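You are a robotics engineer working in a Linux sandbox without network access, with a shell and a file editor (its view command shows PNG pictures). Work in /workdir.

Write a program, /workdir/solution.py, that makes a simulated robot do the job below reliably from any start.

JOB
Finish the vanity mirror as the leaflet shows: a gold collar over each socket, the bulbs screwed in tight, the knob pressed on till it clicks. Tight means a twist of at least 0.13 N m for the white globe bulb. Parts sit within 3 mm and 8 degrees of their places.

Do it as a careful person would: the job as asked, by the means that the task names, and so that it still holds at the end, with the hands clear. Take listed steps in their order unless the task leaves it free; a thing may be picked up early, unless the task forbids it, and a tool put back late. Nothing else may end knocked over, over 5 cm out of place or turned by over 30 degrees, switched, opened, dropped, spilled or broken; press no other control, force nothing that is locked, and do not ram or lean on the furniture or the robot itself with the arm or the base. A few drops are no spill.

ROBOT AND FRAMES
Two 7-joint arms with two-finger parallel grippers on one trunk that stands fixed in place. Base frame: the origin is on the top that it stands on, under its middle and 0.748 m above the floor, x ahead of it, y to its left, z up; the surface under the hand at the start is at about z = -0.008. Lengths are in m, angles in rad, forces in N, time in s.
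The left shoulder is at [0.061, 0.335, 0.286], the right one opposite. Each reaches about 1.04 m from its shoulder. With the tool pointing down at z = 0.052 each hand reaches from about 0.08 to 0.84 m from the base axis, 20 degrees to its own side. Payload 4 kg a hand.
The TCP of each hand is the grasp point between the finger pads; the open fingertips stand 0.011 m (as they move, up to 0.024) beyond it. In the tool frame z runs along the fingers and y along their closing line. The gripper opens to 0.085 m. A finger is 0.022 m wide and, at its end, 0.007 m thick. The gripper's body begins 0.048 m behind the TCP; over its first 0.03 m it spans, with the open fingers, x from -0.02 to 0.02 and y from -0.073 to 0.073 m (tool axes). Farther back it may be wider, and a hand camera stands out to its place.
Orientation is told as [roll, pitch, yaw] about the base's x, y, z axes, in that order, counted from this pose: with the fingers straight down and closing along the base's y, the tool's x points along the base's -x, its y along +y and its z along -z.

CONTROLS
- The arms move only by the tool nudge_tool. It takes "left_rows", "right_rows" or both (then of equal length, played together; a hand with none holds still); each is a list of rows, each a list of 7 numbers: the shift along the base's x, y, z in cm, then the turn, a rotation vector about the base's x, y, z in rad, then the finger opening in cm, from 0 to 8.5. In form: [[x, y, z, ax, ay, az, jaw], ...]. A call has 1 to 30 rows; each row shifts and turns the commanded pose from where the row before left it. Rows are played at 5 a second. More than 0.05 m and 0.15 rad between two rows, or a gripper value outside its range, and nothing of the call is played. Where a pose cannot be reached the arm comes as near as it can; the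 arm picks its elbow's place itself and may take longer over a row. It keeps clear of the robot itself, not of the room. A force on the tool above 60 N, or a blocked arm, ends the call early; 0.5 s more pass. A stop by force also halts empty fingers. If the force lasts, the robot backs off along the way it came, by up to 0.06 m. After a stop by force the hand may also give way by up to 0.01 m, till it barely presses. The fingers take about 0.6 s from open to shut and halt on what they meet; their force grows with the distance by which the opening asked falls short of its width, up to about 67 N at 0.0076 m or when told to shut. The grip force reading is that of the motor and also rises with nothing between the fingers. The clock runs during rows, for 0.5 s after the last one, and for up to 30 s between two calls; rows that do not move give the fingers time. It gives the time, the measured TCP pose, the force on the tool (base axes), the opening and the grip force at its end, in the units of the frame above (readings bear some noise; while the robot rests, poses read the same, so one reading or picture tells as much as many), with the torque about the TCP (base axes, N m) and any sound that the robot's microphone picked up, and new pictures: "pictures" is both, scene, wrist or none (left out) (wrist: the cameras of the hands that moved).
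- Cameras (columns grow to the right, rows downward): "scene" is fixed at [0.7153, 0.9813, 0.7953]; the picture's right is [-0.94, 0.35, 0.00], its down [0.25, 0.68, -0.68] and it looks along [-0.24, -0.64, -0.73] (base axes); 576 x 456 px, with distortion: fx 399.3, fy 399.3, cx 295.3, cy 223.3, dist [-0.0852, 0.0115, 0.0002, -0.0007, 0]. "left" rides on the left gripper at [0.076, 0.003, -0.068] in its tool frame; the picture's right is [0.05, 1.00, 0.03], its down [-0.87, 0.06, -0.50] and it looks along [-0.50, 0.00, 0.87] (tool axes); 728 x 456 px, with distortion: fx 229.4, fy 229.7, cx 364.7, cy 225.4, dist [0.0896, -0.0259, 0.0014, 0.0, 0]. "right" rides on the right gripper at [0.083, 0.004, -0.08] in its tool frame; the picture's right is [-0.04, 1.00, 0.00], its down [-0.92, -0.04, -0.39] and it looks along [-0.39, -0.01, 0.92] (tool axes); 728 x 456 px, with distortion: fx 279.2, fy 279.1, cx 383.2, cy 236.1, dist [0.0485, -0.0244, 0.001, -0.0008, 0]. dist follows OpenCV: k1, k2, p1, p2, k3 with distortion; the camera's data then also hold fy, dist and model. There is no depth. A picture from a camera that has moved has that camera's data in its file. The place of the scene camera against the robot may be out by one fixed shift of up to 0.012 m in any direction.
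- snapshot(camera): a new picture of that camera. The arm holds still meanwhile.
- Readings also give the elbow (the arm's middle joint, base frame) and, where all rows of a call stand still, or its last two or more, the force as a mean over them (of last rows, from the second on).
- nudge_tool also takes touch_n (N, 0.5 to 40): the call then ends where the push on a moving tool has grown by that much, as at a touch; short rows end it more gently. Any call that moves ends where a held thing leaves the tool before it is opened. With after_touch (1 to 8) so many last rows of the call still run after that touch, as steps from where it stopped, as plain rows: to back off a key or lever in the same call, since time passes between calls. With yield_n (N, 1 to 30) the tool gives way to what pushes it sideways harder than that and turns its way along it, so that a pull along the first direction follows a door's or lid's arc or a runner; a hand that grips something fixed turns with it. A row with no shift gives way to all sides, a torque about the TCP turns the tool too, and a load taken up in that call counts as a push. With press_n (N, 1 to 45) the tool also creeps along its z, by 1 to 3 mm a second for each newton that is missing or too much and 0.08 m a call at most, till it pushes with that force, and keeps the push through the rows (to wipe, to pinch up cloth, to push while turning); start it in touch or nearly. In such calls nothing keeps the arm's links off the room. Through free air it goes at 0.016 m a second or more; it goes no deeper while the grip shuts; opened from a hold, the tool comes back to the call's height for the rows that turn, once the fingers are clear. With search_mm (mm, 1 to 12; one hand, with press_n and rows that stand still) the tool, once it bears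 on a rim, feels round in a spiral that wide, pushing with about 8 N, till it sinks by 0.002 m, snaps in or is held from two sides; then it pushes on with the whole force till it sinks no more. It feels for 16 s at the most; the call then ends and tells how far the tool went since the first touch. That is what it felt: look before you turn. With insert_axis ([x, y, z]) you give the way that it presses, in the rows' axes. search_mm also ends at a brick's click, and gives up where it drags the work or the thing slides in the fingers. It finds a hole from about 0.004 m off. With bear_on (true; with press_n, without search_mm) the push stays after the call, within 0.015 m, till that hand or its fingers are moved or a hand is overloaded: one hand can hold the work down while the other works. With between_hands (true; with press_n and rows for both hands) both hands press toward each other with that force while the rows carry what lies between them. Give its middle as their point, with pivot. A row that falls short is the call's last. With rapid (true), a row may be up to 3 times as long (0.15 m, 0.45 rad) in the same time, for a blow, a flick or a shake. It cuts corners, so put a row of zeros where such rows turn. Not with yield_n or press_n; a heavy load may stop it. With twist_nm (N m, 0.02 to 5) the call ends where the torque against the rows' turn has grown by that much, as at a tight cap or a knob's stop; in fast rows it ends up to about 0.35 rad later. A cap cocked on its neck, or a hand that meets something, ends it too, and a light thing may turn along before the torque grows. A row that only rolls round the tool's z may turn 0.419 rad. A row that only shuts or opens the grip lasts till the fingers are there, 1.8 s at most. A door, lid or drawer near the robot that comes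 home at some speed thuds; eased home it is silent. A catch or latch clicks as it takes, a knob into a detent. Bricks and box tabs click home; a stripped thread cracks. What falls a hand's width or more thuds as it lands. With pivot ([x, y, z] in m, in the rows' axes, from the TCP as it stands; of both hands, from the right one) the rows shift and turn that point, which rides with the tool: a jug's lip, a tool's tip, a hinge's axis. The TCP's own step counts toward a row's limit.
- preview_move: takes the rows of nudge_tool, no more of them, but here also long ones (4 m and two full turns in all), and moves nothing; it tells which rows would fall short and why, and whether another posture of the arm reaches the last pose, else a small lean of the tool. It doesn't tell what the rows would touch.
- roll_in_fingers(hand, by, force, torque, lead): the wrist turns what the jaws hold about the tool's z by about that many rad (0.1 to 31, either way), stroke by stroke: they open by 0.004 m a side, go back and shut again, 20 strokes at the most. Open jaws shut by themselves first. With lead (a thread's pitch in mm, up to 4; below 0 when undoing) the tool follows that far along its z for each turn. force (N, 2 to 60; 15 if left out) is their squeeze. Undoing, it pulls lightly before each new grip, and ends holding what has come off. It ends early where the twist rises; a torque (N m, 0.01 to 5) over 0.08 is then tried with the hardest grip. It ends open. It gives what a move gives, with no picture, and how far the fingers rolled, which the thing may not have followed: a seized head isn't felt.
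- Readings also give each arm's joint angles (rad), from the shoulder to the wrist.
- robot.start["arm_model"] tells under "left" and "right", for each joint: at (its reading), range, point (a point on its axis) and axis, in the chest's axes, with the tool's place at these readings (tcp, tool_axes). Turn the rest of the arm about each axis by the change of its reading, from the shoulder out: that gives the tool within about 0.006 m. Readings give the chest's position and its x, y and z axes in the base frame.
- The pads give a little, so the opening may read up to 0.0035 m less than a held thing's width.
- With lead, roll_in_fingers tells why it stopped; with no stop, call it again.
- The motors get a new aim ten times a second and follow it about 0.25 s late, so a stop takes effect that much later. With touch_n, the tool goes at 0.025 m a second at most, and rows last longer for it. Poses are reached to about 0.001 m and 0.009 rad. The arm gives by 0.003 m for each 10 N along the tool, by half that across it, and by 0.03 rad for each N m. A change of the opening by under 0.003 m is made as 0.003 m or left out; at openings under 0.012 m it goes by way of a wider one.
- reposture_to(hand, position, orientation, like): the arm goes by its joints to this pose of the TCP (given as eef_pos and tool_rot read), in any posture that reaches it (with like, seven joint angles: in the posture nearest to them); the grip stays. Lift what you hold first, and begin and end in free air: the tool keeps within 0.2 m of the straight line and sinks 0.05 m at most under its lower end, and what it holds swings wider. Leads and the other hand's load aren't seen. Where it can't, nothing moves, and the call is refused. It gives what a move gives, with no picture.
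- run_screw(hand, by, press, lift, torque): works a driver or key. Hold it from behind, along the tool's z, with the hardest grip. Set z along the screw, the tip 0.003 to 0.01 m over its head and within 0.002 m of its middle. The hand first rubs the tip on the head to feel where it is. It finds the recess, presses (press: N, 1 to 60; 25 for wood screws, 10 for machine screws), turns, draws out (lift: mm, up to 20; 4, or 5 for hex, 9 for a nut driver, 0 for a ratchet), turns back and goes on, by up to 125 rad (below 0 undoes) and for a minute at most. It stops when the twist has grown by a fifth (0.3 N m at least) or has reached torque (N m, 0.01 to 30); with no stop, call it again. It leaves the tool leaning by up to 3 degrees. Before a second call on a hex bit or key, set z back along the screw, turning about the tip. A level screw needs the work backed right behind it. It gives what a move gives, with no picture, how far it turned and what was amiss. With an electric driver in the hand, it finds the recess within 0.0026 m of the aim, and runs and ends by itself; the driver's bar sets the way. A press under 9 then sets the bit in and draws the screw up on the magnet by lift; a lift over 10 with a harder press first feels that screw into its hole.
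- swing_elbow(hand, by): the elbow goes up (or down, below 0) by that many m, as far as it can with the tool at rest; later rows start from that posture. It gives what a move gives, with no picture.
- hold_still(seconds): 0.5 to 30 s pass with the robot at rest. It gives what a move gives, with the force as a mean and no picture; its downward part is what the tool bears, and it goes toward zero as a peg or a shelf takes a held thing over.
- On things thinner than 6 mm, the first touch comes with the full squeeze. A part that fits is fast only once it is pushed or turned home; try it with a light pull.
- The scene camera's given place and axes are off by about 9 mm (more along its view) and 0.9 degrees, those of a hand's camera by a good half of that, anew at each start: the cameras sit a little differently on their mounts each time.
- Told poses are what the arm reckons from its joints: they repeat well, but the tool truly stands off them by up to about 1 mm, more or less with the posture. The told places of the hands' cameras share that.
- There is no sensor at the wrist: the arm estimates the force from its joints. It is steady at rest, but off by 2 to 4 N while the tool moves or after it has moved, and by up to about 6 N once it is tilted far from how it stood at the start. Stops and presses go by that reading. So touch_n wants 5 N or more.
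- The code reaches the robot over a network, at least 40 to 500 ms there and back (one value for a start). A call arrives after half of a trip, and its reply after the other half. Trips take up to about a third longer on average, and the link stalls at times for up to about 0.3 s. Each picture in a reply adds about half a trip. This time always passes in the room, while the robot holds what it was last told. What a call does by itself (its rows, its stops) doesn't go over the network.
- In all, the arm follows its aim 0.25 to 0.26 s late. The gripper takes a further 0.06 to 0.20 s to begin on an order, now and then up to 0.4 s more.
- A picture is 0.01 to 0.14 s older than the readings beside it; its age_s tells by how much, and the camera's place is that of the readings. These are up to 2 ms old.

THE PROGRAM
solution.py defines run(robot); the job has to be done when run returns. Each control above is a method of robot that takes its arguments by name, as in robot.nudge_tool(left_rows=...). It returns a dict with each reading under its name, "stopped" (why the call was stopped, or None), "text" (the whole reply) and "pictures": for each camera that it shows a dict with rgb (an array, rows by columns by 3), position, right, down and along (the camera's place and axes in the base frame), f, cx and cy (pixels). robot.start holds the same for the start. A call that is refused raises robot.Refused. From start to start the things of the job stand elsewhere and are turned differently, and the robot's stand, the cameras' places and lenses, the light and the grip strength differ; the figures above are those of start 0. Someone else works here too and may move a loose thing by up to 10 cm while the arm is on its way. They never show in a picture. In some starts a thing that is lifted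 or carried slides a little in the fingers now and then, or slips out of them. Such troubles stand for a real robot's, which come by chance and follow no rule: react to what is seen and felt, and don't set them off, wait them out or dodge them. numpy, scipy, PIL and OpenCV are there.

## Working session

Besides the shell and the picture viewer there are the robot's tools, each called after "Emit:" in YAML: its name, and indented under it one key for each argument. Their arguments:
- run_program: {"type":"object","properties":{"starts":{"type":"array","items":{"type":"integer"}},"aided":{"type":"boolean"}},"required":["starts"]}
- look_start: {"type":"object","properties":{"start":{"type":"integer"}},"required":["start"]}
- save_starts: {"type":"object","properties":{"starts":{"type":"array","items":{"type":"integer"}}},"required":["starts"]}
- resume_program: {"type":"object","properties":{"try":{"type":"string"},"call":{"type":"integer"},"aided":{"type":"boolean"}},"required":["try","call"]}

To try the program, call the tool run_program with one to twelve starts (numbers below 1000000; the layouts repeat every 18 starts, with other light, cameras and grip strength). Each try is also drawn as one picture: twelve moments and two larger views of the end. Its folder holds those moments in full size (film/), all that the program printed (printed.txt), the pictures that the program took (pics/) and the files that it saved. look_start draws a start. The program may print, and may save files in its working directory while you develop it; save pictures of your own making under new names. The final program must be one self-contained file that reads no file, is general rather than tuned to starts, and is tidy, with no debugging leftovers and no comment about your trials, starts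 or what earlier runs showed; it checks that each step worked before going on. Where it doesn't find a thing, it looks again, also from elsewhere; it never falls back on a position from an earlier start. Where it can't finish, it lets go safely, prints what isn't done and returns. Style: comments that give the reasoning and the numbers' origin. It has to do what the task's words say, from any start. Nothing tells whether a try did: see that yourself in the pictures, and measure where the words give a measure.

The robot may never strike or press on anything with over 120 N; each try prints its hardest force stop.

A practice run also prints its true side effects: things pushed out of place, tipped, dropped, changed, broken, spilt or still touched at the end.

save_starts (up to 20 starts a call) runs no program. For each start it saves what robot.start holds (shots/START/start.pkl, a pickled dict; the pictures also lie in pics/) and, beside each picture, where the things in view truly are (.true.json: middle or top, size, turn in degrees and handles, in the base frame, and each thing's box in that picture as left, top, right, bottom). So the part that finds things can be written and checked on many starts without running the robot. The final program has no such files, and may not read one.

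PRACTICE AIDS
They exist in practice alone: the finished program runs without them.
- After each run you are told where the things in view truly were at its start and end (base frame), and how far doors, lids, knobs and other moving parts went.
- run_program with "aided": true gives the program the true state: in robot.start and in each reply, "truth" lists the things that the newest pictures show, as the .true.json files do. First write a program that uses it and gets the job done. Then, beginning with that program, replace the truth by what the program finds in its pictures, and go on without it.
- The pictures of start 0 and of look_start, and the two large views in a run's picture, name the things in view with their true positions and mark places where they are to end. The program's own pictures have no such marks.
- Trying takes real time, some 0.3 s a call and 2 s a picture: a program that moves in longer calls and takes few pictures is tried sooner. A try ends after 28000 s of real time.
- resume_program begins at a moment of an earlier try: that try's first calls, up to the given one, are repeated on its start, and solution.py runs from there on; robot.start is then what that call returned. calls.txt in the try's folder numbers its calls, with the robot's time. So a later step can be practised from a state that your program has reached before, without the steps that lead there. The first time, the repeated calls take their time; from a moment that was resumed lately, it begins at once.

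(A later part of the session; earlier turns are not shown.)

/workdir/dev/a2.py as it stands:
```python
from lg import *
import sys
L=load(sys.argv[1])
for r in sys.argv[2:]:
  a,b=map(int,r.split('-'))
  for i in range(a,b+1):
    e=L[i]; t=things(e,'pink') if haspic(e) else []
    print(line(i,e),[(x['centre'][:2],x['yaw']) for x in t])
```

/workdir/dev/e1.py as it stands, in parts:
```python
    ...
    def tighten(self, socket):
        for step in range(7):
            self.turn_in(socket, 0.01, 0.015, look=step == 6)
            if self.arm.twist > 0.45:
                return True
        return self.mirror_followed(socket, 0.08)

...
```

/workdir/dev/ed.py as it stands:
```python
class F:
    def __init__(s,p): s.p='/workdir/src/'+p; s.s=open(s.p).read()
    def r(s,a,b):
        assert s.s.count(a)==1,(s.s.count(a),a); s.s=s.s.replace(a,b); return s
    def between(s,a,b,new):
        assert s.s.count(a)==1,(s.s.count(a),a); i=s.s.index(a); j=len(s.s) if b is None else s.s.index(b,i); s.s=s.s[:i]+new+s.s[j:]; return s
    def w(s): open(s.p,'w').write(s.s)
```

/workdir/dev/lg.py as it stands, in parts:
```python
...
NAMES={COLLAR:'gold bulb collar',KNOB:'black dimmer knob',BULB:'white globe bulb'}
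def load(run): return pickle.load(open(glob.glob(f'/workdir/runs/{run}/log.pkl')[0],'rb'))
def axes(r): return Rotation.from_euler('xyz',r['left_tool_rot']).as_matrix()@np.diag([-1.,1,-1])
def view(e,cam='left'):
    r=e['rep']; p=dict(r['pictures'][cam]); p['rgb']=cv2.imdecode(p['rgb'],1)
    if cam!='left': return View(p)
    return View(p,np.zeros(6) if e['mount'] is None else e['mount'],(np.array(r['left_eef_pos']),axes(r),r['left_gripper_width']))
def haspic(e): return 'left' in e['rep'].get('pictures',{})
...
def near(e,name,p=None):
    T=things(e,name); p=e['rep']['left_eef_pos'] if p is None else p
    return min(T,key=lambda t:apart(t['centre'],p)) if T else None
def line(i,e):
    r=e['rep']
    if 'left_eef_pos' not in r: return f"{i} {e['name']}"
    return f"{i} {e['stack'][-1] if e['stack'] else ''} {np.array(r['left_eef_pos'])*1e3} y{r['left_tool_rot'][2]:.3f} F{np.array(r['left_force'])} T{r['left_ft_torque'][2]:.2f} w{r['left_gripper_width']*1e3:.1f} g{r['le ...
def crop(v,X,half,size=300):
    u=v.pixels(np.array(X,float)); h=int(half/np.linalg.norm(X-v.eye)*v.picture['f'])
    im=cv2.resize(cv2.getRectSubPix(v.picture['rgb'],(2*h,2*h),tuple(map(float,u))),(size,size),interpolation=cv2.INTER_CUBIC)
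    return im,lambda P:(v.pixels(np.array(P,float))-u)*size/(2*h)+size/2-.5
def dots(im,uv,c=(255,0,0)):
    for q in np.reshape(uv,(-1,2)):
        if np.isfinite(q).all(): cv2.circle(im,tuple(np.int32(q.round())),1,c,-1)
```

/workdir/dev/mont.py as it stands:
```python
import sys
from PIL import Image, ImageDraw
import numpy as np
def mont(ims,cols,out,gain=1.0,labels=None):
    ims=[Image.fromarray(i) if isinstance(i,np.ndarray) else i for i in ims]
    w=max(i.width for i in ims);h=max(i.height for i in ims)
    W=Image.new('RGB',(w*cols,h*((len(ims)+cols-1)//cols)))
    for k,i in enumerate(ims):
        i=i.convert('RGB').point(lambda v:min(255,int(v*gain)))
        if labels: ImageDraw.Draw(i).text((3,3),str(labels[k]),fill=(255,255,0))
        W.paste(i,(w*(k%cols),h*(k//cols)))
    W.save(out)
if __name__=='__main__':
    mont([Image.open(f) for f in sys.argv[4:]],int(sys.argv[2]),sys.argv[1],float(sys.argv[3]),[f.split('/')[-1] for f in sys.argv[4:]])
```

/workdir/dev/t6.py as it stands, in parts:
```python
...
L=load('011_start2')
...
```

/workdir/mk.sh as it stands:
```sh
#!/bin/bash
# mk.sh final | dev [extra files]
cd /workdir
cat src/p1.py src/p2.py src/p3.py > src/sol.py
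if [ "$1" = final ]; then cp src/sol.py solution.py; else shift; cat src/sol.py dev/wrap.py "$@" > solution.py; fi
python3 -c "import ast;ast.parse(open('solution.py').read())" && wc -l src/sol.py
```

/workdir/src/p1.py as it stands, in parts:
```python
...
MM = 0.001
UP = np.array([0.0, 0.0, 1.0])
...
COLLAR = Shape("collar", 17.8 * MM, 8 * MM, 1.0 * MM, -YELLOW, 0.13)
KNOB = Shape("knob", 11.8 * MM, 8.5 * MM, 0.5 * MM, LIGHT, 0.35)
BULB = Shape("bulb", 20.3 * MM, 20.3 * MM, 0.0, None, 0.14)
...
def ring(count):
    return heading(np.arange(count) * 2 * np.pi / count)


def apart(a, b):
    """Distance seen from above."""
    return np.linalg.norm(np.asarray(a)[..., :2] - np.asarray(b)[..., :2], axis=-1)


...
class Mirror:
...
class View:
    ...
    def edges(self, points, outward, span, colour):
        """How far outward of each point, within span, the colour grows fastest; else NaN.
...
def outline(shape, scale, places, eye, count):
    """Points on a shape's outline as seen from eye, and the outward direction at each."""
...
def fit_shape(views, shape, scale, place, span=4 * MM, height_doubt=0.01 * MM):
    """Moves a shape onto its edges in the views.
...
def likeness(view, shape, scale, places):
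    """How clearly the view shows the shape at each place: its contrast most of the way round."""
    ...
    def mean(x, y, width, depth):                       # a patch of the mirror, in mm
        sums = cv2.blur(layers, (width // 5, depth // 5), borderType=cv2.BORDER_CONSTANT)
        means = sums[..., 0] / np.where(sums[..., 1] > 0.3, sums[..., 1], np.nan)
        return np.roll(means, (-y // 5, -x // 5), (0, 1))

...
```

Emit:
run_program:
  starts: [100,101,102,103,104,105]
  aided: true

```text
start 100: the program ran to its end; ended at 1324 s after 505 calls; force stops 0; side effects: none; picture: runs/015_start100/film.png
truly, at the start (base frame, m): pink vanity mirror middle [0.49, 0.477, 0.014], turned -123.0 degrees; gold bulb collar middle [0.67, 0.668, 0.003], turned -141.0 degrees; gold bulb collar middle [0.731, 0.649, 0.003], turned -86.0 degrees; gold bulb collar middle [0.771, 0.61, 0.003], turned -83.0 degrees; gold bulb collar middle [0.629, 0.636, 0.003], turned 56.0 degrees; gold bulb collar middle [0.693, 0.603, 0.003], turned -50.0 degrees; gold bulb collar middle [0.749, 0.535, 0.003], turned 25.0 degrees; white globe bulb middle [0.372, 0.314, 0.028], turned 129.0 degrees; white globe bulb middle [0.428, 0.254, 0.028], turned 38.0 degrees; white globe bulb middle [0.484, 0.194, 0.028], turned 0.0 degrees; white globe bulb middle [0.323, 0.267, 0.028], turned 121.0 degrees; white globe bulb middle [0.379, 0.208, 0.028], turned -39.0 degrees; white globe bulb middle [0.435, 0.148, 0.028], turned -12.0 degrees; black dimmer knob middle [0.617, 0.707, 0.003], turned -133.0 degrees; blue collar tray middle [0.678, 0.643, -0.003], turned -130.0 degrees; purple pyjama t-shirt middle [0.256, 0.069, 0.021], its own corners (two of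 the hem, then the upper outer ends) [[0.286, -0.038, -0.004], [0.151, 0.045, -0.004], [0.202, 0.04, 0.009], [0.334, 0.044, -0.004]], the middle of its top edge [0.21, 0.133, -0.004], 21% lying open
truly, at the end (base frame, m): pink vanity mirror middle [0.492, 0.478, 0.014], turned -124.0 degrees; gold bulb collar middle [0.477, 0.613, 0.028], turned 171.0 degrees; gold bulb collar middle [0.433, 0.391, 0.028], turned -84.0 degrees; gold bulb collar middle [0.362, 0.439, 0.028], turned -84.0 degrees; gold bulb collar middle [0.55, 0.564, 0.028], turned -59.0 degrees; gold bulb collar middle [0.621, 0.516, 0.028], turned -85.0 degrees; gold bulb collar middle [0.506, 0.344, 0.028], turned 36.0 degrees; white globe bulb middle [0.417, 0.391, 0.056], turned 57.0 degrees; white globe bulb middle [0.428, 0.254, 0.028], turned 38.0 degrees; white globe bulb middle [0.549, 0.565, 0.053], turned 169.0 degrees; white globe bulb middle [0.361, 0.439, 0.053], turned -65.0 degrees; white globe bulb middle [0.477, 0.613, 0.053], turned 144.0 degrees; white globe bulb middle [0.622, 0.516, 0.053], turned -158.0 degrees; black dimmer knob middle [0.413, 0.53, 0.03], turned -163.0 degrees; purple pyjama t-shirt middle [0.256, 0.069, 0.021], its own corners (two of the hem, then the upper outer ends) [[0.286, -0.038, -0.004], [0.151, 0.045, -0.004], [0.202, 0.04, 0.009], [0.334, 0.044, -0.004]], the middle of its top edge [0.21, 0.133, -0.004], 21% lying open; white laundry basket middle [0.244, 0.055, 0.02], turned -41.0 degrees
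the collar is not where it was seen
the bulb is not where it was seen
the bulb is not where it was seen
the bulb does not sit right
the bulb is not where it was seen
the bulb is not where it was seen
the bulb is not where it was seen
the bulb is not where it was seen
the bulb is not where it was seen
the bulb is not where it was seen
the bulb is not where it was seen

start 101: the program ran to its end; ended at 979 s after 442 calls; force stops 0; side effects: none; picture: runs/015_start101/film.png
truly, at the start (base frame, m): pink vanity mirror middle [0.554, 0.426, 0.02], turned -132.0 degrees; gold bulb collar middle [0.567, 0.713, 0.01], turned -86.0 degrees; gold bulb collar middle [0.659, 0.665, 0.01], turned 153.0 degrees; gold bulb collar middle [0.704, 0.633, 0.01], turned 70.0 degrees; gold bulb collar middle [0.536, 0.658, 0.01], turned -8.0 degrees; gold bulb collar middle [0.614, 0.632, 0.01], turned 14.0 degrees; gold bulb collar middle [0.656, 0.601, 0.01], turned 134.0 degrees; white globe bulb middle [0.299, 0.352, 0.033], turned 17.0 degrees; white globe bulb middle [0.366, 0.321, 0.033], turned 28.0 degrees; white globe bulb middle [0.434, 0.29, 0.033], turned -30.0 degrees; white globe bulb middle [0.274, 0.297, 0.033], turned -76.0 degrees; white globe bulb middle [0.341, 0.266, 0.033], turned -74.0 degrees; white globe bulb middle [0.408, 0.234, 0.033], turned -54.0 degrees; black dimmer knob middle [0.525, 0.714, 0.011], turned 29.0 degrees; grey bulb tray middle [0.354, 0.293, 0.009], turned -115.0 degrees; blue collar tray middle [0.595, 0.673, 0.006], turned -122.0 degrees
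truly, at the end (base frame, m): pink vanity mirror middle [0.56, 0.428, 0.02], turned -133.0 degrees; gold bulb collar middle [0.496, 0.359, 0.032], turned -47.0 degrees; gold bulb collar middle [0.682, 0.442, 0.032], turned 112.0 degrees; gold bulb collar middle [0.568, 0.55, 0.032], turned -96.0 degrees; gold bulb collar middle [0.553, 0.305, 0.032], turned -8.0 degrees; gold bulb collar middle [0.625, 0.496, 0.032], turned -27.0 degrees; gold bulb collar middle [0.438, 0.414, 0.032], turned -152.0 degrees; white globe bulb middle [0.682, 0.442, 0.055], turned 29.0 degrees; white globe bulb middle [0.625, 0.496, 0.055], turned 99.0 degrees; white globe bulb middle [0.568, 0.55, 0.055], turned -9.0 degrees; white globe bulb middle [0.553, 0.305, 0.055], turned 72.0 degrees; white globe bulb middle [0.438, 0.413, 0.055], turned -63.0 degrees; white globe bulb middle [0.495, 0.359, 0.055], turned 18.0 degrees; black dimmer knob middle [0.498, 0.486, 0.035], turned -23.0 degrees; vanity mirror leaflet middle [0.762, 0.298, 0.136], turned -132.0 degrees; blue collar tray middle [0.595, 0.673, 0.006], turned -122.0 degrees

start 102: the program ran to its end; ended at 1275 s after 454 calls; force stops 0; side effects: none; picture: runs/015_start102/film.png
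truly, at the start (base frame, m): pink vanity mirror middle [0.457, 0.527, 0.018], turned -124.0 degrees; gold bulb collar middle [0.641, 0.694, 0.008], turned -39.0 degrees; gold bulb collar middle [0.693, 0.649, 0.008], turned -67.0 degrees; gold bulb collar middle [0.75, 0.629, 0.008], turned -129.0 degrees; gold bulb collar middle [0.591, 0.662, 0.008], turned 127.0 degrees; gold bulb collar middle [0.65, 0.626, 0.008], turned 109.0 degrees; gold bulb collar middle [0.718, 0.567, 0.008], turned 44.0 degrees; white globe bulb middle [0.305, 0.375, 0.031], turned -7.0 degrees; white globe bulb middle [0.371, 0.338, 0.031], turned -89.0 degrees; white globe bulb middle [0.437, 0.301, 0.031], turned 42.0 degrees; white globe bulb middle [0.274, 0.321, 0.031], turned 173.0 degrees; white globe bulb middle [0.34, 0.284, 0.031], turned 104.0 degrees; white globe bulb middle [0.406, 0.247, 0.031], turned 33.0 degrees; black dimmer knob middle [0.553, 0.748, 0.008], turned 69.0 degrees; blue collar tray middle [0.649, 0.662, 0.003], turned -129.0 degrees; purple pyjama t-shirt middle [0.253, 0.07, 0.026], its own corners (two of the hem, then the upper outer ends) [[0.282, -0.038, 0.002], [0.149, 0.047, 0.002], [0.199, 0.041, 0.015], [0.331, 0.043, 0.001]], the middle of its top edge [0.209, 0.134, 0.002], 21% lying open
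truly, at the end (base frame, m): pink vanity mirror middle [0.461, 0.53, 0.018], turned -126.0 degrees; gold bulb collar middle [0.517, 0.608, 0.03], turned -81.0 degrees; gold bulb collar middle [0.582, 0.562, 0.03], turned -168.0 degrees; gold bulb collar middle [0.34, 0.498, 0.03], turned -130.0 degrees; gold bulb collar middle [0.471, 0.404, 0.03], turned 126.0 degrees; gold bulb collar middle [0.405, 0.451, 0.03], turned 108.0 degrees; gold bulb collar middle [0.452, 0.655, 0.03], turned -43.0 degrees; white globe bulb middle [0.34, 0.498, 0.054], turned -179.0 degrees; white globe bulb middle [0.405, 0.451, 0.054], turned 144.0 degrees; white globe bulb middle [0.583, 0.562, 0.054], turned -115.0 degrees; white globe bulb middle [0.274, 0.32, 0.031], turned 173.0 degrees; white globe bulb middle [0.517, 0.609, 0.054], turned -24.0 degrees; white globe bulb middle [0.406, 0.247, 0.031], turned 33.0 degrees; black dimmer knob middle [0.39, 0.581, 0.033], turned 68.0 degrees; blue collar tray middle [0.648, 0.662, 0.003], turned -129.0 degrees; purple pyjama t-shirt middle [0.253, 0.07, 0.026], its own corners (two of the hem, then the upper outer ends) [[0.282, -0.038, 0.002], [0.149, 0.047, 0.002], [0.199, 0.041, 0.015], [0.331, 0.043, 0.001]], the middle of its top edge [0.209, 0.134, 0.002], 21% lying open
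the knob is not where it was seen
the knob is not where it was seen
the knob is not where it was seen
the bulb is not where it was seen
the bulb is not where it was seen
the bulb is not where it was seen
the bulb is not where it was seen
the bulb is not where it was seen
the bulb is not where it was seen
the bulb is not where it was seen
the bulb is not where it was seen
the bulb is not where it was seen

start 103: the program ran to its end; ended at 1183 s after 399 calls; force stops 0; side effects: none; picture: runs/015_start103/film.png
truly, at the start (base frame, m): pink vanity mirror middle [0.527, 0.448, 0.019], turned -125.0 degrees; gold bulb collar middle [0.641, 0.679, 0.009], turned 108.0 degrees; gold bulb collar middle [0.694, 0.631, 0.009], turned 172.0 degrees; gold bulb collar middle [0.741, 0.627, 0.009], turned 14.0 degrees; gold bulb collar middle [0.562, 0.658, 0.009], turned -126.0 degrees; gold bulb collar middle [0.643, 0.608, 0.009], turned 89.0 degrees; gold bulb collar middle [0.675, 0.565, 0.009], turned -88.0 degrees; white globe bulb middle [0.287, 0.391, 0.032], turned -166.0 degrees; white globe bulb middle [0.347, 0.341, 0.032], turned -92.0 degrees; white globe bulb middle [0.407, 0.291, 0.032], turned -11.0 degrees; white globe bulb middle [0.246, 0.341, 0.032], turned 136.0 degrees; white globe bulb middle [0.306, 0.291, 0.032], turned 51.0 degrees; white globe bulb middle [0.366, 0.242, 0.032], turned 96.0 degrees; black dimmer knob middle [0.564, 0.7, 0.009], turned -93.0 degrees; purple pyjama t-shirt middle [0.274, 0.068, 0.026], its own corners (two of the hem, then the upper outer ends) [[0.305, -0.039, 0.002], [0.169, 0.042, 0.002], [0.22, 0.038, 0.015], [0.352, 0.044, 0.001]], the middle of its top edge [0.227, 0.131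, 0.002], 22% lying open; white laundry basket middle [0.262, 0.054, 0.024], turned -40.0 degrees
truly, at the end (base frame, m): pink vanity mirror middle [0.527, 0.451, 0.019], turned -125.0 degrees; gold bulb collar middle [0.651, 0.484, 0.032], turned 77.0 degrees; gold bulb collar middle [0.469, 0.37, 0.032], turned -148.0 degrees; gold bulb collar middle [0.537, 0.322, 0.032], turned 16.0 degrees; gold bulb collar middle [0.402, 0.417, 0.032], turned -45.0 degrees; gold bulb collar middle [0.583, 0.532, 0.032], turned 90.0 degrees; gold bulb collar middle [0.516, 0.579, 0.032], turned -177.0 degrees; white globe bulb middle [0.287, 0.391, 0.032], turned -166.0 degrees; white globe bulb middle [0.47, 0.369, 0.056], turned -159.0 degrees; white globe bulb middle [0.516, 0.58, 0.056], turned 126.0 degrees; white globe bulb middle [0.246, 0.341, 0.032], turned 136.0 degrees; white globe bulb middle [0.584, 0.532, 0.056], turned -123.0 degrees; white globe bulb middle [0.366, 0.242, 0.032], turned 96.0 degrees; black dimmer knob middle [0.453, 0.502, 0.034], turned -122.0 degrees; purple pyjama t-shirt middle [0.274, 0.068, 0.026], its own corners (two of the hem, then the upper outer ends) [[0.305, -0.039, 0.002], [0.169, 0.042, 0.002], [0.22, 0.038, 0.015], [0.352, 0.044, 0.001]], the middle of its top edge [0.227, 0.131, 0.002], 22% lying open; white laundry basket middle [0.262, 0.054, 0.024], turned -40.0 degrees
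the bulb is not where it was seen
the bulb is not where it was seen
the bulb is not where it was seen
the bulb is not where it was seen
the bulb is not where it was seen
the bulb is not where it was seen
the bulb is not where it was seen
the bulb is not where it was seen
the bulb is not where it was seen
the bulb is not where it was seen
the bulb is not where it was seen
the bulb is not where it was seen
the bulb is not where it was seen
the bulb is not where it was seen

start 104: the program ran to its end; ended at 1115 s after 457 calls; force stops 0; side effects: none; picture: runs/015_start104/film.png
truly, at the start (base frame, m): pink vanity mirror middle [0.558, 0.442, 0.014], turned -131.0 degrees; gold bulb collar middle [0.614, 0.712, 0.004], turned -83.0 degrees; gold bulb collar middle [0.675, 0.652, 0.004], turned -13.0 degrees; gold bulb collar middle [0.732, 0.61, 0.004], turned -10.0 degrees; gold bulb collar middle [0.592, 0.63, 0.004], turned 150.0 degrees; gold bulb collar middle [0.656, 0.58, 0.004], turned -118.0 degrees; gold bulb collar middle [0.716, 0.558, 0.004], turned 131.0 degrees; white globe bulb middle [0.359, 0.324, 0.027], turned -178.0 degrees; white globe bulb middle [0.423, 0.282, 0.027], turned 84.0 degrees; white globe bulb middle [0.486, 0.239, 0.027], turned 37.0 degrees; white globe bulb middle [0.324, 0.272, 0.027], turned -46.0 degrees; white globe bulb middle [0.387, 0.229, 0.027], turned -112.0 degrees; white globe bulb middle [0.451, 0.186, 0.027], turned -90.0 degrees; black dimmer knob middle [0.544, 0.721, 0.004], turned 58.0 degrees; blue collar tray middle [0.643, 0.647, -0.001], turned -130.0 degrees; purple pyjama t-shirt middle [0.256, 0.069, 0.022], its own corners (two of the hem, then the upper outer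 ends) [[0.284, -0.038, -0.002], [0.151, 0.047, -0.002], [0.202, 0.041, 0.011], [0.333, 0.042, -0.003]], the middle of its top edge [0.212, 0.134, -0.002], 21% lying open
truly, at the end (base frame, m): pink vanity mirror middle [0.567, 0.445, 0.014], turned -135.0 degrees; gold bulb collar middle [0.578, 0.571, 0.027], turned 163.0 degrees; gold bulb collar middle [0.44, 0.434, 0.027], turned -46.0 degrees; gold bulb collar middle [0.694, 0.456, 0.027], turned 101.0 degrees; gold bulb collar middle [0.498, 0.376, 0.027], turned 105.0 degrees; gold bulb collar middle [0.636, 0.513, 0.027], turned 107.0 degrees; gold bulb collar middle [0.555, 0.318, 0.027], turned 127.0 degrees; white globe bulb middle [0.44, 0.434, 0.051], turned 146.0 degrees; white globe bulb middle [0.497, 0.376, 0.051], turned 109.0 degrees; white globe bulb middle [0.555, 0.318, 0.051], turned 62.0 degrees; white globe bulb middle [0.579, 0.571, 0.051], turned -25.0 degrees; white globe bulb middle [0.636, 0.513, 0.051], turned -105.0 degrees; white globe bulb middle [0.693, 0.456, 0.051], turned -88.0 degrees; black dimmer knob middle [0.505, 0.507, 0.029], turned -75.0 degrees; vanity mirror leaflet middle [0.752, 0.264, 0.13], turned -136.0 degrees; blue collar tray middle [0.643, 0.646, -0.001], turned -130.0 degrees
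the bulb is not where it was seen
the bulb is not where it was seen
the bulb is not where it was seen
the bulb is not where it was seen

start 105: the program ran to its end; ended at 1190 s after 546 calls; force stops 0; side effects: none; picture: runs/015_start105/film.png
truly, at the start (base frame, m): pink vanity mirror middle [0.53, 0.463, 0.018], turned -131.0 degrees; gold bulb collar middle [0.587, 0.738, 0.007], turned 148.0 degrees; gold bulb collar middle [0.641, 0.708, 0.007], turned 110.0 degrees; gold bulb collar middle [0.683, 0.663, 0.007], turned -63.0 degrees; gold bulb collar middle [0.549, 0.687, 0.007], turned 77.0 degrees; gold bulb collar middle [0.607, 0.647, 0.007], turned 179.0 degrees; gold bulb collar middle [0.634, 0.601, 0.007], turned 152.0 degrees; white globe bulb middle [0.3, 0.403, 0.032], turned -5.0 degrees; white globe bulb middle [0.354, 0.343, 0.032], turned -177.0 degrees; white globe bulb middle [0.409, 0.283, 0.032], turned -57.0 degrees; white globe bulb middle [0.251, 0.359, 0.032], turned 48.0 degrees; white globe bulb middle [0.305, 0.299, 0.032], turned 146.0 degrees; white globe bulb middle [0.359, 0.238, 0.032], turned 170.0 degrees; black dimmer knob middle [0.518, 0.749, 0.008], turned -66.0 degrees; grey bulb tray middle [0.33, 0.321, 0.006], turned -138.0 degrees; purple pyjama t-shirt middle [0.264, 0.088, 0.025], its own corners (two of the hem, then the upper outer ends) [[0.296, -0.019, 0.001], [0.16, 0.062, 0.001], [0.211, 0.057, 0.014], [0.342, 0.063, 0.0]], the middle of its top edge [0.218, 0.151, 0.001], 22% lying open
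truly, at the end (base frame, m): pink vanity mirror middle [0.535, 0.465, 0.018], turned -131.0 degrees; gold bulb collar middle [0.531, 0.331, 0.032], turned 158.0 degrees; gold bulb collar middle [0.667, 0.487, 0.032], turned -160.0 degrees; gold bulb collar middle [0.539, 0.599, 0.032], turned -149.0 degrees; gold bulb collar middle [0.403, 0.445, 0.032], turned 76.0 degrees; gold bulb collar middle [0.603, 0.542, 0.032], turned 168.0 degrees; gold bulb collar middle [0.467, 0.388, 0.032], turned 151.0 degrees; white globe bulb middle [0.467, 0.388, 0.057], turned -168.0 degrees; white globe bulb middle [0.402, 0.444, 0.057], turned -40.0 degrees; white globe bulb middle [0.603, 0.543, 0.057], turned 121.0 degrees; white globe bulb middle [0.532, 0.331, 0.057], turned -114.0 degrees; white globe bulb middle [0.668, 0.486, 0.057], turned -81.0 degrees; white globe bulb middle [0.538, 0.599, 0.057], turned -43.0 degrees; black dimmer knob middle [0.465, 0.527, 0.034], turned -96.0 degrees; blue collar tray middle [0.604, 0.693, 0.002], turned -135.0 degrees; vanity mirror leaflet middle [0.74, 0.265, 0.125], turned -125.0 degrees
```

```bash
cd /workdir/dev && cat > sm.py <<'E'
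# compact summary of runs
from lg import *
import re
for pat in sys.argv[1:]:
  for d in sorted(glob.glob(f'/workdir/runs/{pat}*')):
    run=d.split('/')[-1]; txt=open(d+'/dbg.txt').read(); L=load(run)
    print('==',run,'k%.3f'%L[-1]['mirror'][4] if L[-1]['mirror'] else '','threads',*re.findall(r'screw_in \d -> ([\d.]+)',txt),'| snapF',re.findall(r'snap \[\] \[.*, ([\d.-]+)\]',txt),'| cpu',re.findall(r'cpu (\d+)',txt))
    for l in txt.splitlines():
        if 'SETBACK' in l or 'Error' in l or re.search('mirror_followed.*True|tighten.*False|thud|crack|reach',l): print('  ',re.sub(r"stopped in row (\d+) \(left hand\):|'finish', 'fit', ",'',l)[:170])
    # misses and in-hand truth
    out=[]
    for i,e in enumerate(L):
        if e['stack'][-1:]==['pick'] and haspic(e) and e['rep']['left_gripper_force']>5:
            j=next((j for j in range(i+1,len(L)) if haspic(L[j])),None)
            n=0
            for f in L[i+1:]:
                if 'put_on' not in f['stack']: break
                n+='touch_n' in f['args']
            w=e['rep']['left_gripper_width']/e['mirror'][4]; nm='knob' if w<.028 else 'bulb collar' if w<.0368 else 'globe'
            s=f'{i}{nm[-3]}'+(f'x{n}' if n!=1 else '')
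            a,b=near(e,nm),j and near(L[j],nm)
            if a and b:
                h=[(np.array(t['centre'])-f['rep']['left_eef_pos'])@axes(f['rep'])*1e3 for t,f in((a,e),(b,L[j]))]
                if abs(h[1]-h[0]).max()>1.8 or b['tilt']>1: s+=f'slid{h[1]-h[0]}t{b["tilt"]}'
            if len(s)>len(str(i))+1: out.append(s)
    print('  ',*out)
E
python3 sm.py 015 016 017 018 019 020
```

```text
== 015_start100 k1.023 threads 21.08 21.09 21.08 21.12 | snapF ['30.2'] | cpu ['53']
   12 SETBACK ['pick'] the collar is not where it was seen
   216     tighten 0 -> False t=525
   312 SETBACK ['pick'] the bulb is not where it was seen
   317 SETBACK ['pick'] the bulb is not where it was seen
   386     tighten 2 -> False t=949
   461 SETBACK ['screw_in', 'check_seated'] the bulb does not sit right
   465 SETBACK ['pick'] the bulb is not where it was seen
   471 SETBACK ['pick'] the bulb is not where it was seen
   476 SETBACK ['pick'] the bulb is not where it was seen
   482 SETBACK ['pick'] the bulb is not where it was seen
   487 SETBACK ['pick'] the bulb is not where it was seen
   493 SETBACK ['pick'] the bulb is not where it was seen
   498 SETBACK ['pick'] the bulb is not where it was seen
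   18lx12slid[-0.2  0.2 -2.1]t1 80lx15slid[ 0.1  0.7 -4. ]t1 454oslid[-0.3 -0.8 -2. ]t4
== 015_start101 k0.926 threads 17.62 17.64 17.59 17.62 17.62 17.62 | snapF ['35.9'] | cpu ['18']
   207     tighten 1 -> False t=467
   277     tighten 2 -> False t=609
  
== 015_start102 k0.948 threads 21.08 21.1 21.08 21.06 | snapF ['26.1'] | cpu ['67']
   72 SETBACK ['pick'] the knob is not where it was seen
   77 SETBACK ['pick'] the knob is not where it was seen
   82 SETBACK ['pick'] the knob is not where it was seen
   107 SETBACK ['pick'] the bulb is not where it was seen
   112 SETBACK ['pick'] the bulb is not where it was seen
   118 SETBACK ['pick'] the bulb is not where it was seen
   124 SETBACK ['pick'] the bulb is not where it was seen
   182     tighten 1 -> False t=558
   206     tighten 1 -> False t=621
   238 SETBACK ['pick'] the bulb is not where it was seen
   359     tighten 3 -> False t=1003
   423     tighten 4 -> False t=1146
   433 SETBACK ['pick'] the bulb is not where it was seen
   438 SETBACK ['pick'] the bulb is not where it was seen
   443 SETBACK ['pick'] the bulb is not where it was seen
   447 SETBACK ['pick'] the bulb is not where it was seen
   307oslid[-0.   1.  -1.6]t4
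== 015_start103 k0.975 threads 21.88 21.88 21.87 | snapF ['20.7'] | cpu ['62']
   192 SETBACK ['pick'] the bulb is not where it was seen
   259     tighten 1 -> False t=671
   270 SETBACK ['pick'] the bulb is not where it was seen
   275 SETBACK ['pick'] the bulb is not where it was seen
   281 SETBACK ['pick'] the bulb is not where it was seen
   286 SETBACK ['pick'] the bulb is not where it was seen
   292 SETBACK ['pick'] the bulb is not where it was seen
   298 SETBACK ['pick'] the bulb is not where it was seen
   304 SETBACK ['pick'] the bulb is not where it was seen
   309 SETBACK ['pick'] the bulb is not where it was seen
   315 SETBACK ['pick'] the bulb is not where it was seen
   376 SETBACK ['pick'] the bulb is not where it was seen
   381 SETBACK ['pick'] the bulb is not where it was seen
   387 SETBACK ['pick'] the bulb is not where it was seen
   393 SETBACK ['pick'] the bulb is not where it was seen
   73nx4
== 015_start104 k0.957 threads 18.45 18.44 18.44 18.44 18.43 18.42 | snapF ['34.7'] | cpu ['33']
   95 SETBACK ['pick'] the bulb is not where it was seen
   100 SETBACK ['pick'] the bulb is not where it was seen
   106 SETBACK ['pick'] the bulb is not where it was seen
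   236 SETBACK ['pick'] the bulb is not where it was seen
  
== 015_start105 k1.012 threads 21.7 21.68 21.69 21.69 21.7 21.68 | snapF ['7.1'] | cpu ['19']
   154     tighten 0 -> False t=355
   191     tighten 0 -> False t=440
   211     tighten 0 -> False t=474
   465     tighten 4 -> False t=1028
   535     tighten 5 -> False t=1168
   73nx6 286oslid[ 2.  -0.4  0.2]t0
```

```bash
cd /workdir/dev
cat > a6.py <<'E'
from lg import *
ims=[]
for run,idx in (('015_start100',(311,464,470,475)),('015_start102',(71,106,117,237)),('015_start103',(191,269)),('015_start104',(94,235))):
    L=load(run)
    for i in idx:
        e=L[i]; m=Mirror(*e['mirror']); sh=KNOB if i==71 else BULB
        t=near(e,NAMES[sh]); p=np.array(t['centre'])+(11*MM*m.scale*UP if sh is BULB else 0)
        row=[]; s=f"{run[-3:]} {i} {e['stack'][-2]} t{t['tilt']}"
        for f in (L[i-1],e):
            v=view(f); q,share=fit_shape([v],sh,m.scale,p,3*MM); s+=f" | lk {likeness(v,sh,m.scale,q[None])[0]:.2f} sh {share:.2f} d{(q-p)[:2]*1e3}"
            im,pr=crop(v,p,.04,240); im=np.uint8(np.clip(im*1.5,0,255)); P,O=outline(sh,m.scale,q,v.eye,48); d=v.edges(P,O,1.5*MM,sh.edge); dots(im,pr(P+O*d[:,None])); row.append(im)
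        print(s); ims.append(np.vstack(row))
cv2.imwrite('../v/a6.png',np.vstack([np.hstack(ims[:6]),np.hstack(ims[6:])])[...,::-1])
E
python3 a6.py
```

```text
100 311 pick t0 | lk 0.35 sh 1.00 d[0.2 0.4] | lk 0.11 sh 0.90 d[-0.1  0.8]
100 464 look_at t0 | lk 0.13 sh 0.56 d[0.3 1.3] | lk 0.19 sh 0.75 d[0.3 1.3]
100 470 pick t0 | lk 0.35 sh 1.00 d[0.1 0.8] | lk 0.12 sh 0.77 d[0.1 1.5]
100 475 look_at t0 | lk 0.14 sh 0.62 d[0.2 1.3] | lk 0.20 sh 0.75 d[0.6 1.4]
102 71 pick t0 | lk 0.39 sh 1.00 d[0.  0.2] | lk -0.01 sh 0.81 d[1.2 0.4]
102 106 pick t0 | lk 0.25 sh 1.00 d[0.4 0.1] | lk 0.12 sh 0.83 d[0.9 0.6]
102 117 pick t0 | lk 0.40 sh 1.00 d[0.3 0.3] | lk 0.14 sh 0.88 d[1.  0.3]
102 237 pick t0 | lk 0.30 sh 1.00 d[ 0.9 -0.2] | lk 0.12 sh 0.88 d[0.6 0.4]
103 191 pick t0 | lk 0.31 sh 1.00 d[-0.4  0.4] | lk 0.11 sh 0.83 d[-0.3  0.4]
103 269 pick t0 | lk 0.33 sh 1.00 d[-0.5 -0.2] | lk 0.13 sh 0.92 d[-1.  -0.1]
104 94 pick t0 | lk 0.38 sh 1.00 d[0.5 0.3] | lk 0.14 sh 0.92 d[-0.1  0.2]
104 235 pick t0 | lk 0.33 sh 0.98 d[-0.1 -0.5] | lk 0.13 sh 0.90 d[-0.6 -0.3]
```

View /workdir/v/a6.png

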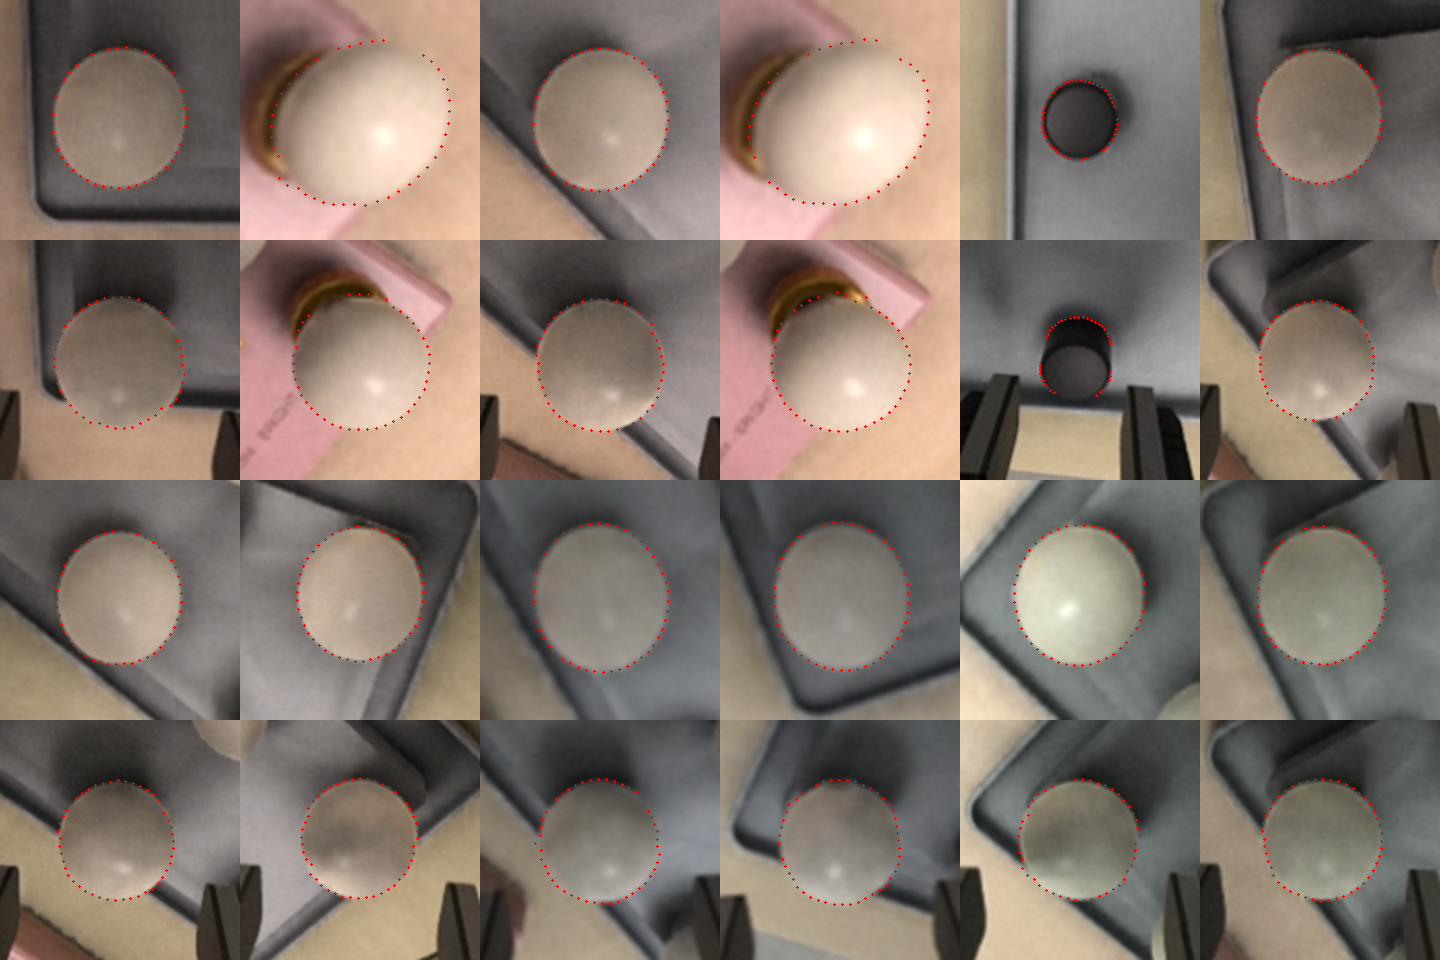

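```bash
cd /workdir/dev && cat > a7.py <<'E'
from lg import *
ims=[]
for a in sys.argv[1:]:
    run,i,nm=a.split(':'); i=int(i); L=load(run); sh=dict(c=COLLAR,k=KNOB,b=BULB)[nm]
    j=next(j for j in range(i+1,len(L)) if haspic(L[j])); row=[]
    for n in (i,j):
        e=L[n]; m=Mirror(*e['mirror']); v=view(e); t=near(e,NAMES[sh]); tcp,ax,_=v.hand
        p=np.array(t['centre'])+(11*MM*m.scale*UP if sh is BULB else 0)
        print(a,line(n,e),'held',(p-tcp)@ax*1e3,'tilt',t['tilt'])
        im,pr=crop(v,tcp+ax@[0,0,.022],.04,240); im=np.uint8(255*(im/255)**.6); row.append(im)
    print('    stops',*[f"{np.array(L[n]['rep']['left_eef_pos'])[2]*1e3:.1f}" for n in range(j,j+40) if n<len(L) and 'touch_n' in L[n]['args'] and L[n]['stack'][-1]=='put_on' and all('put_on' in f['stack'] for f in L[j:n])])
    ims.append(np.vstack(row))
cv2.imwrite('../v/a7.png',np.hstack(ims)[...,::-1])
E
python3 a7.py 015_start100:18:c 015_start100:80:c 015_start100:454:b 015_start102:307:b 015_start103:73:k 015_start105:73:k; python3 a2.py 015_start100 19-19 81-81 455-460; grep -h "^\(21\|83\|457\) .*find_held" ../runs/015_start100/dbg.txt; grep -h "find_held.*knob" ../runs/015_*/dbg.txt
```

```text
015_start100:18:c 18 pick [656.2 696.3  20.1] y-2.881 F[ 1.3 -0.1  1. ] T-0.18 w36.4 g48   held [-0.3  0.3 17.1] tilt 0
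015_start100:18:c 20 travel [470.7 615.  109. ] y2.529 F[ 1.4  0.5 -0.1] T-0.07 w36.4 g48   held [-0.5  0.4 15. ] tilt 1
    stops 59.8 61.0 59.8 59.5 58.9 61.1 61.1 60.9 61.0 60.6 59.6 46.2
015_start100:80:c 80 pick [729.1 647.   20.2] y-2.274 F[0.5 0.  1.5] T0.04 w36.4 g48   held [ 0.2  0.1 17.4] tilt 0
015_start100:80:c 82 travel [421.9 377.7 107.2] y-2.267 F[1.2 0.1 1.1] T0.01 w36.4 g47   held [ 0.3  0.8 13.4] tilt 1
    stops 58.4 59.5 59.3 59.3 58.7 57.7 59.2 59.4 59.3 59.3 59.5 59.4 57.1 57.5 46.3
015_start100:454:b 454 pick [372.  314.5  50.3] y-2.702 F[0.8 1.2 1.2] T0.01 w40.3 g35   held [-0.2  0.5 11. ] tilt 1
015_start100:454:b 456 travel [428.6 389.9 135.3] y-2.702 F[-0.1  0.3  1.2] T-0.04 w40.3 g35   held [-0.5 -0.3  9.1] tilt 4
    stops 86.4
015_start102:307:b 307 pick [304.1 375.   52.5] y-1.220 F[-0.8  0.5  1.1] T-0.14 w36.1 g33   held [ 0.1 -0.1 11.1] tilt 0
015_start102:307:b 309 travel [336.2 493.3 135.9] y-2.002 F[-0.5  0.8  0.1] T-0.03 w36.1 g33   held [0.1 0.9 9.5] tilt 4
    stops 85.1
015_start103:73:k 73 pick [567.4 696.3  25.6] y-2.354 F[-1.7 -1.4  1.5] T-0.01 w23.2 g36   held [-0.5 -0.1 16.6] tilt 0
015_start103:73:k 75 travel [448.9 498.3 105.1] y-2.884 F[-1.7  0.4  0.5] T-0.15 w23.2 g36   held [-0.   0.3 16.1] tilt 0
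    stops 58.5 58.6 59.1 52.3
015_start105:73:k 73 pick [525.6 742.4  23.8] y-2.444 F[-0.7  0.8  0. ] T0.15 w24.0 g52   held [-1.4  0.7 15.8] tilt 0
015_start105:73:k 75 travel [456.1 524.1 103.4] y-2.967 F[-1.   0.7 -0.7] T-0.05 w24.0 g52   held [-1.2  0.9 15.4] tilt 0
    stops 57.9 58.2 57.8 58.3 57.5 51.4
19 put_on [655.9 696.   44.6] y-2.881 F[ 1.2  1.  -0.7] T-0.14 w36.4 g48   []
81 put_on [728.6 646.7  45.6] y-2.274 F[ 0.8 -0.2  0.3] T0.03 w36.4 g48   []
455 put_on [371.8 314.3  75.3] y-2.702 F[ 0.4  1.1 -0.2] T-0.10 w40.3 g35   []
456 travel [428.6 389.9 135.3] y-2.702 F[-0.1  0.3  1.2] T-0.04 w40.3 g35   [([0.492, 0.478], -124.0)]
457 put_on [434.2 393.2  93.7] y-2.707 F[1.1 1.1 0.5] T-0.07 w40.3 g35   []
458 put_on [435.3 391.7  86.4] y-2.709 F[ 1.5 -0.2  1.4] T0.05 w40.3 g35 STOP  []
459 let_go [434.8 393.   86.7] y-2.709 F[1.2 0.4 0.8] T-0.04 w49.7 g0   []
460 check_seated [435.1 392.9 136.7] y-2.698 F[1.  1.2 0.4] T-0.07 w49.7 g0   [([0.492, 0.478], -124.0)]
21      find_held V collar [-0.1  0.  16.6] -> [-3.2 -0.1 16.7] t=76
83      find_held V collar [ 0.2 -0.  17. ] -> [-2.6 -0.2 16.5] t=223
457      find_held V bulb [-0.3  0.   9.7] -> [-1.5  1.   9.7] t=1112
132      find_held V knob [ 0.1  0.  16.5] -> [-0.3 -0.4 16.5] t=329
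76      find_held V knob [ 0.6  0.  17.2] -> [ 0.7 -0.6 17.2] t=192
91      find_held V knob [ 0.6  0.  26.2] -> [ 0.5 -0.5 26.2] t=303
76      find_held V knob [ 0.2 -0.  17.1] -> [-0.5  0.1 17.1] t=215
77      find_held V knob [ 0.4 -0.  17.8] -> [-0.2  0.5 17.8] t=210
76      find_held V knob [-0.3 -0.  16.3] -> [-0.8 -0.4 16.3] t=197
```

View /workdir/v/a7.png

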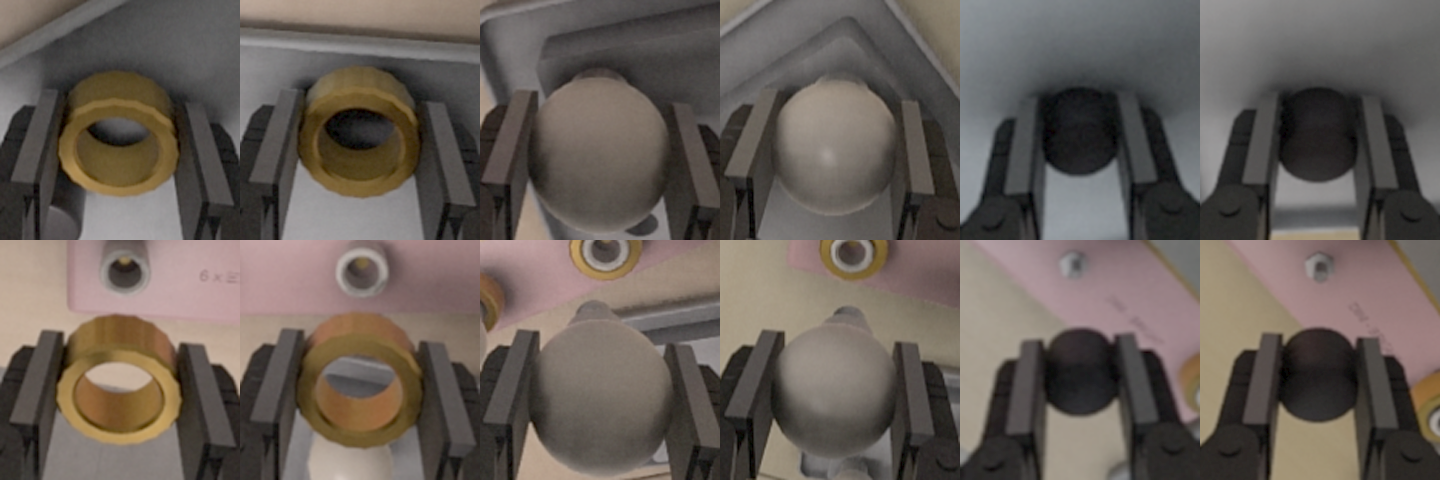

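```bash
cd /workdir/dev && python3 - <<'E'
from ed import F
F('p1.py').r("span=4 * MM, height_doubt=0.01 * MM):","span=4 * MM, height_doubt=SURE, size_doubt=MM):").r("[span, span, height_doubt, MM])","[span, span, height_doubt, size_doubt])").r("MM = 0.001\n","MM = 0.001\nSURE = 1e-6                             # the doubt about a quantity that a fit is to leave alone\n").r("scale_doubt=1e-6","scale_doubt=SURE").w()
E
cd .. && ./mk.sh dev && cd dev && cat > a8.py <<'E'
from lg import *
import collections
R=collections.defaultdict(list); N=collections.defaultdict(list); A=collections.defaultdict(list); ims=[]
for d in sorted(glob.glob('/workdir/runs/01[45]*')):
    run=d.split('/')[-1]; L=load(run)
    for i,e in enumerate(L):
        if e['stack'][-1:]==['pick'] and haspic(e) and e['rep']['left_gripper_force']>5:
            j=next(j for j in range(i+1,len(L)) if haspic(L[j])); k=e['mirror'][4]
            w=e['rep']['left_gripper_width']/k; sh=KNOB if w<.028 else COLLAR if w<.0368 else BULB
            t=near(e,NAMES[sh]); p=np.array(t['centre'])+(11*MM*k*UP if sh is BULB else 0)
            h0=(p-e['rep']['left_eef_pos'])@axes(e['rep']); out=[]; h=h0
            for n in (i,j):
                v=view(L[n]); tcp,ax,_=v.hand; v.hand=None
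                q,s=fit_shape([v],sh,k,tcp+ax@h,3*MM,4*MM,SURE); h=(q-tcp)@ax; out.append(np.r_[h*1e3,s])
            if sh is BULB and len(ims)<20 and run[-3:] in('100','102','103','104','105'):
                im,pr=crop(v,tcp+ax@[0,0,.045],.016,140); ims.append(np.uint8(255*(im/255)**.6))
            dd=np.r_[(out[1]-out[0])[:3],out[0][3],out[1][3]]
            if abs(dd[:3]).max()>1.5: print(run,i,sh.name,dd)
            else: R[sh.name].append(dd); A[sh.name].append(out[1][:3]-h0*1e3)
            n=max(n for n in range(i) if haspic(L[n])); v=view(L[n])
            N[sh.name+'+'].append(fit_shape([v],sh,k,p,3*MM)[1])
            for a in ring(4):
              for r in (.008,.02,.035):
                q,s=fit_shape([v],sh,k,p+r*a,3*MM)
                if apart(q,p)>2*MM: N[sh.name+'-'].append(s)
np.set_printoptions(precision=2)
for n,r in R.items(): r=np.array(r); print(n,len(r),r.mean(0),r.std(0),r.min(0)[3:],'abs',np.mean(A[n],0),np.std(A[n],0))
for n,r in N.items(): print(n,np.percentile(r,[0,5,50,95,99,100]))
cv2.imwrite('../v/a8.png',np.vstack([np.hstack(ims[:10]),np.hstack(ims[10:20])])[...,::-1])
E
python3 a8.py
```

```text
1064 src/sol.py
014_start5 23 collar [-2.  -0.1  1.4  0.9  0.8]
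014_start5 43 collar [-1.   0.   1.8  0.7  0.8]
014_start5 63 collar [ 1.   0.5 -4.8  0.7  0.4]
014_start5 295 bulb [-0.8 -0.2  2.1  0.8  0.8]
014_start5 343 bulb [-1.8  0.3  1.5  0.9  0.7]
015_start100 18 collar [-0.   0.3 -2.2  0.9  0.8]
015_start100 70 collar [-1.2  0.5  2.3  0.7  0.7]
015_start100 80 collar [ 0.  -0.  -3.5  0.8  0.8]
015_start100 398 bulb [-1.7  0.6  2.   0.8  0.7]
015_start101 13 collar [-3.8 -0.1  2.9  0.9  0.8]
015_start101 23 collar [-1.5 -0.1  1.8  0.9  0.8]
015_start101 33 collar [-3.5 -0.1  4.3  0.9  0.6]
015_start101 53 collar [-2.7 -0.1  2.6  0.9  0.8]
015_start101 63 collar [-2.9 -0.   4.6  0.8  0.4]
015_start101 289 bulb [-1.4 -0.7  1.7  0.8  0.8]
015_start102 23 collar [-1.4 -0.1  1.7  0.9  0.9]
015_start102 244 bulb [-1.5  0.5  1.4  0.9  0.8]
015_start104 113 bulb [-0.7 -0.4  1.7  0.7  0.7]
015_start104 242 bulb [-1.4 -0.   1.7  0.7  0.8]
015_start104 306 bulb [-2.3 -0.4  2.9  0.8  0.8]
015_start105 53 collar [-1.6 -0.2  1.7  0.8  0.9]
015_start105 99 bulb [-1.2  0.   1.7  0.9  0.9]
collar 29 [-0.57 -0.07  0.59  0.84  0.83] [0.46 0.22 0.5  0.06 0.07] [0.67 0.67] abs [-1.85 -0.32  2.01] [0.73 0.73 0.82]
knob 7 [-0.4   0.14  0.37  0.88  0.98] [0.43 0.25 0.3  0.06 0.02] [0.81 0.94] abs [-0.36 -0.5   0.71] [0.61 0.72 0.69]
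bulb 27 [-0.83  0.01  0.42  0.85  0.8 ] [0.4  0.26 0.55 0.05 0.07] [0.75 0.6 ] abs [-1.98 -0.36  1.43] [0.66 0.52 0.68]
collar+ [0.75 0.86 0.98 1.   1.   1.  ]
collar- [0.08 0.15 0.29 0.5  0.56 0.6 ]
knob+ [0.79 0.85 1.   1.   1.   1.  ]
knob- [0.04 0.08 0.35 0.54 0.59 0.62]
bulb+ [0.67 0.73 0.91 1.   1.   1.  ]
bulb- [0.17 0.23 0.4  0.56 0.65 0.69]
```

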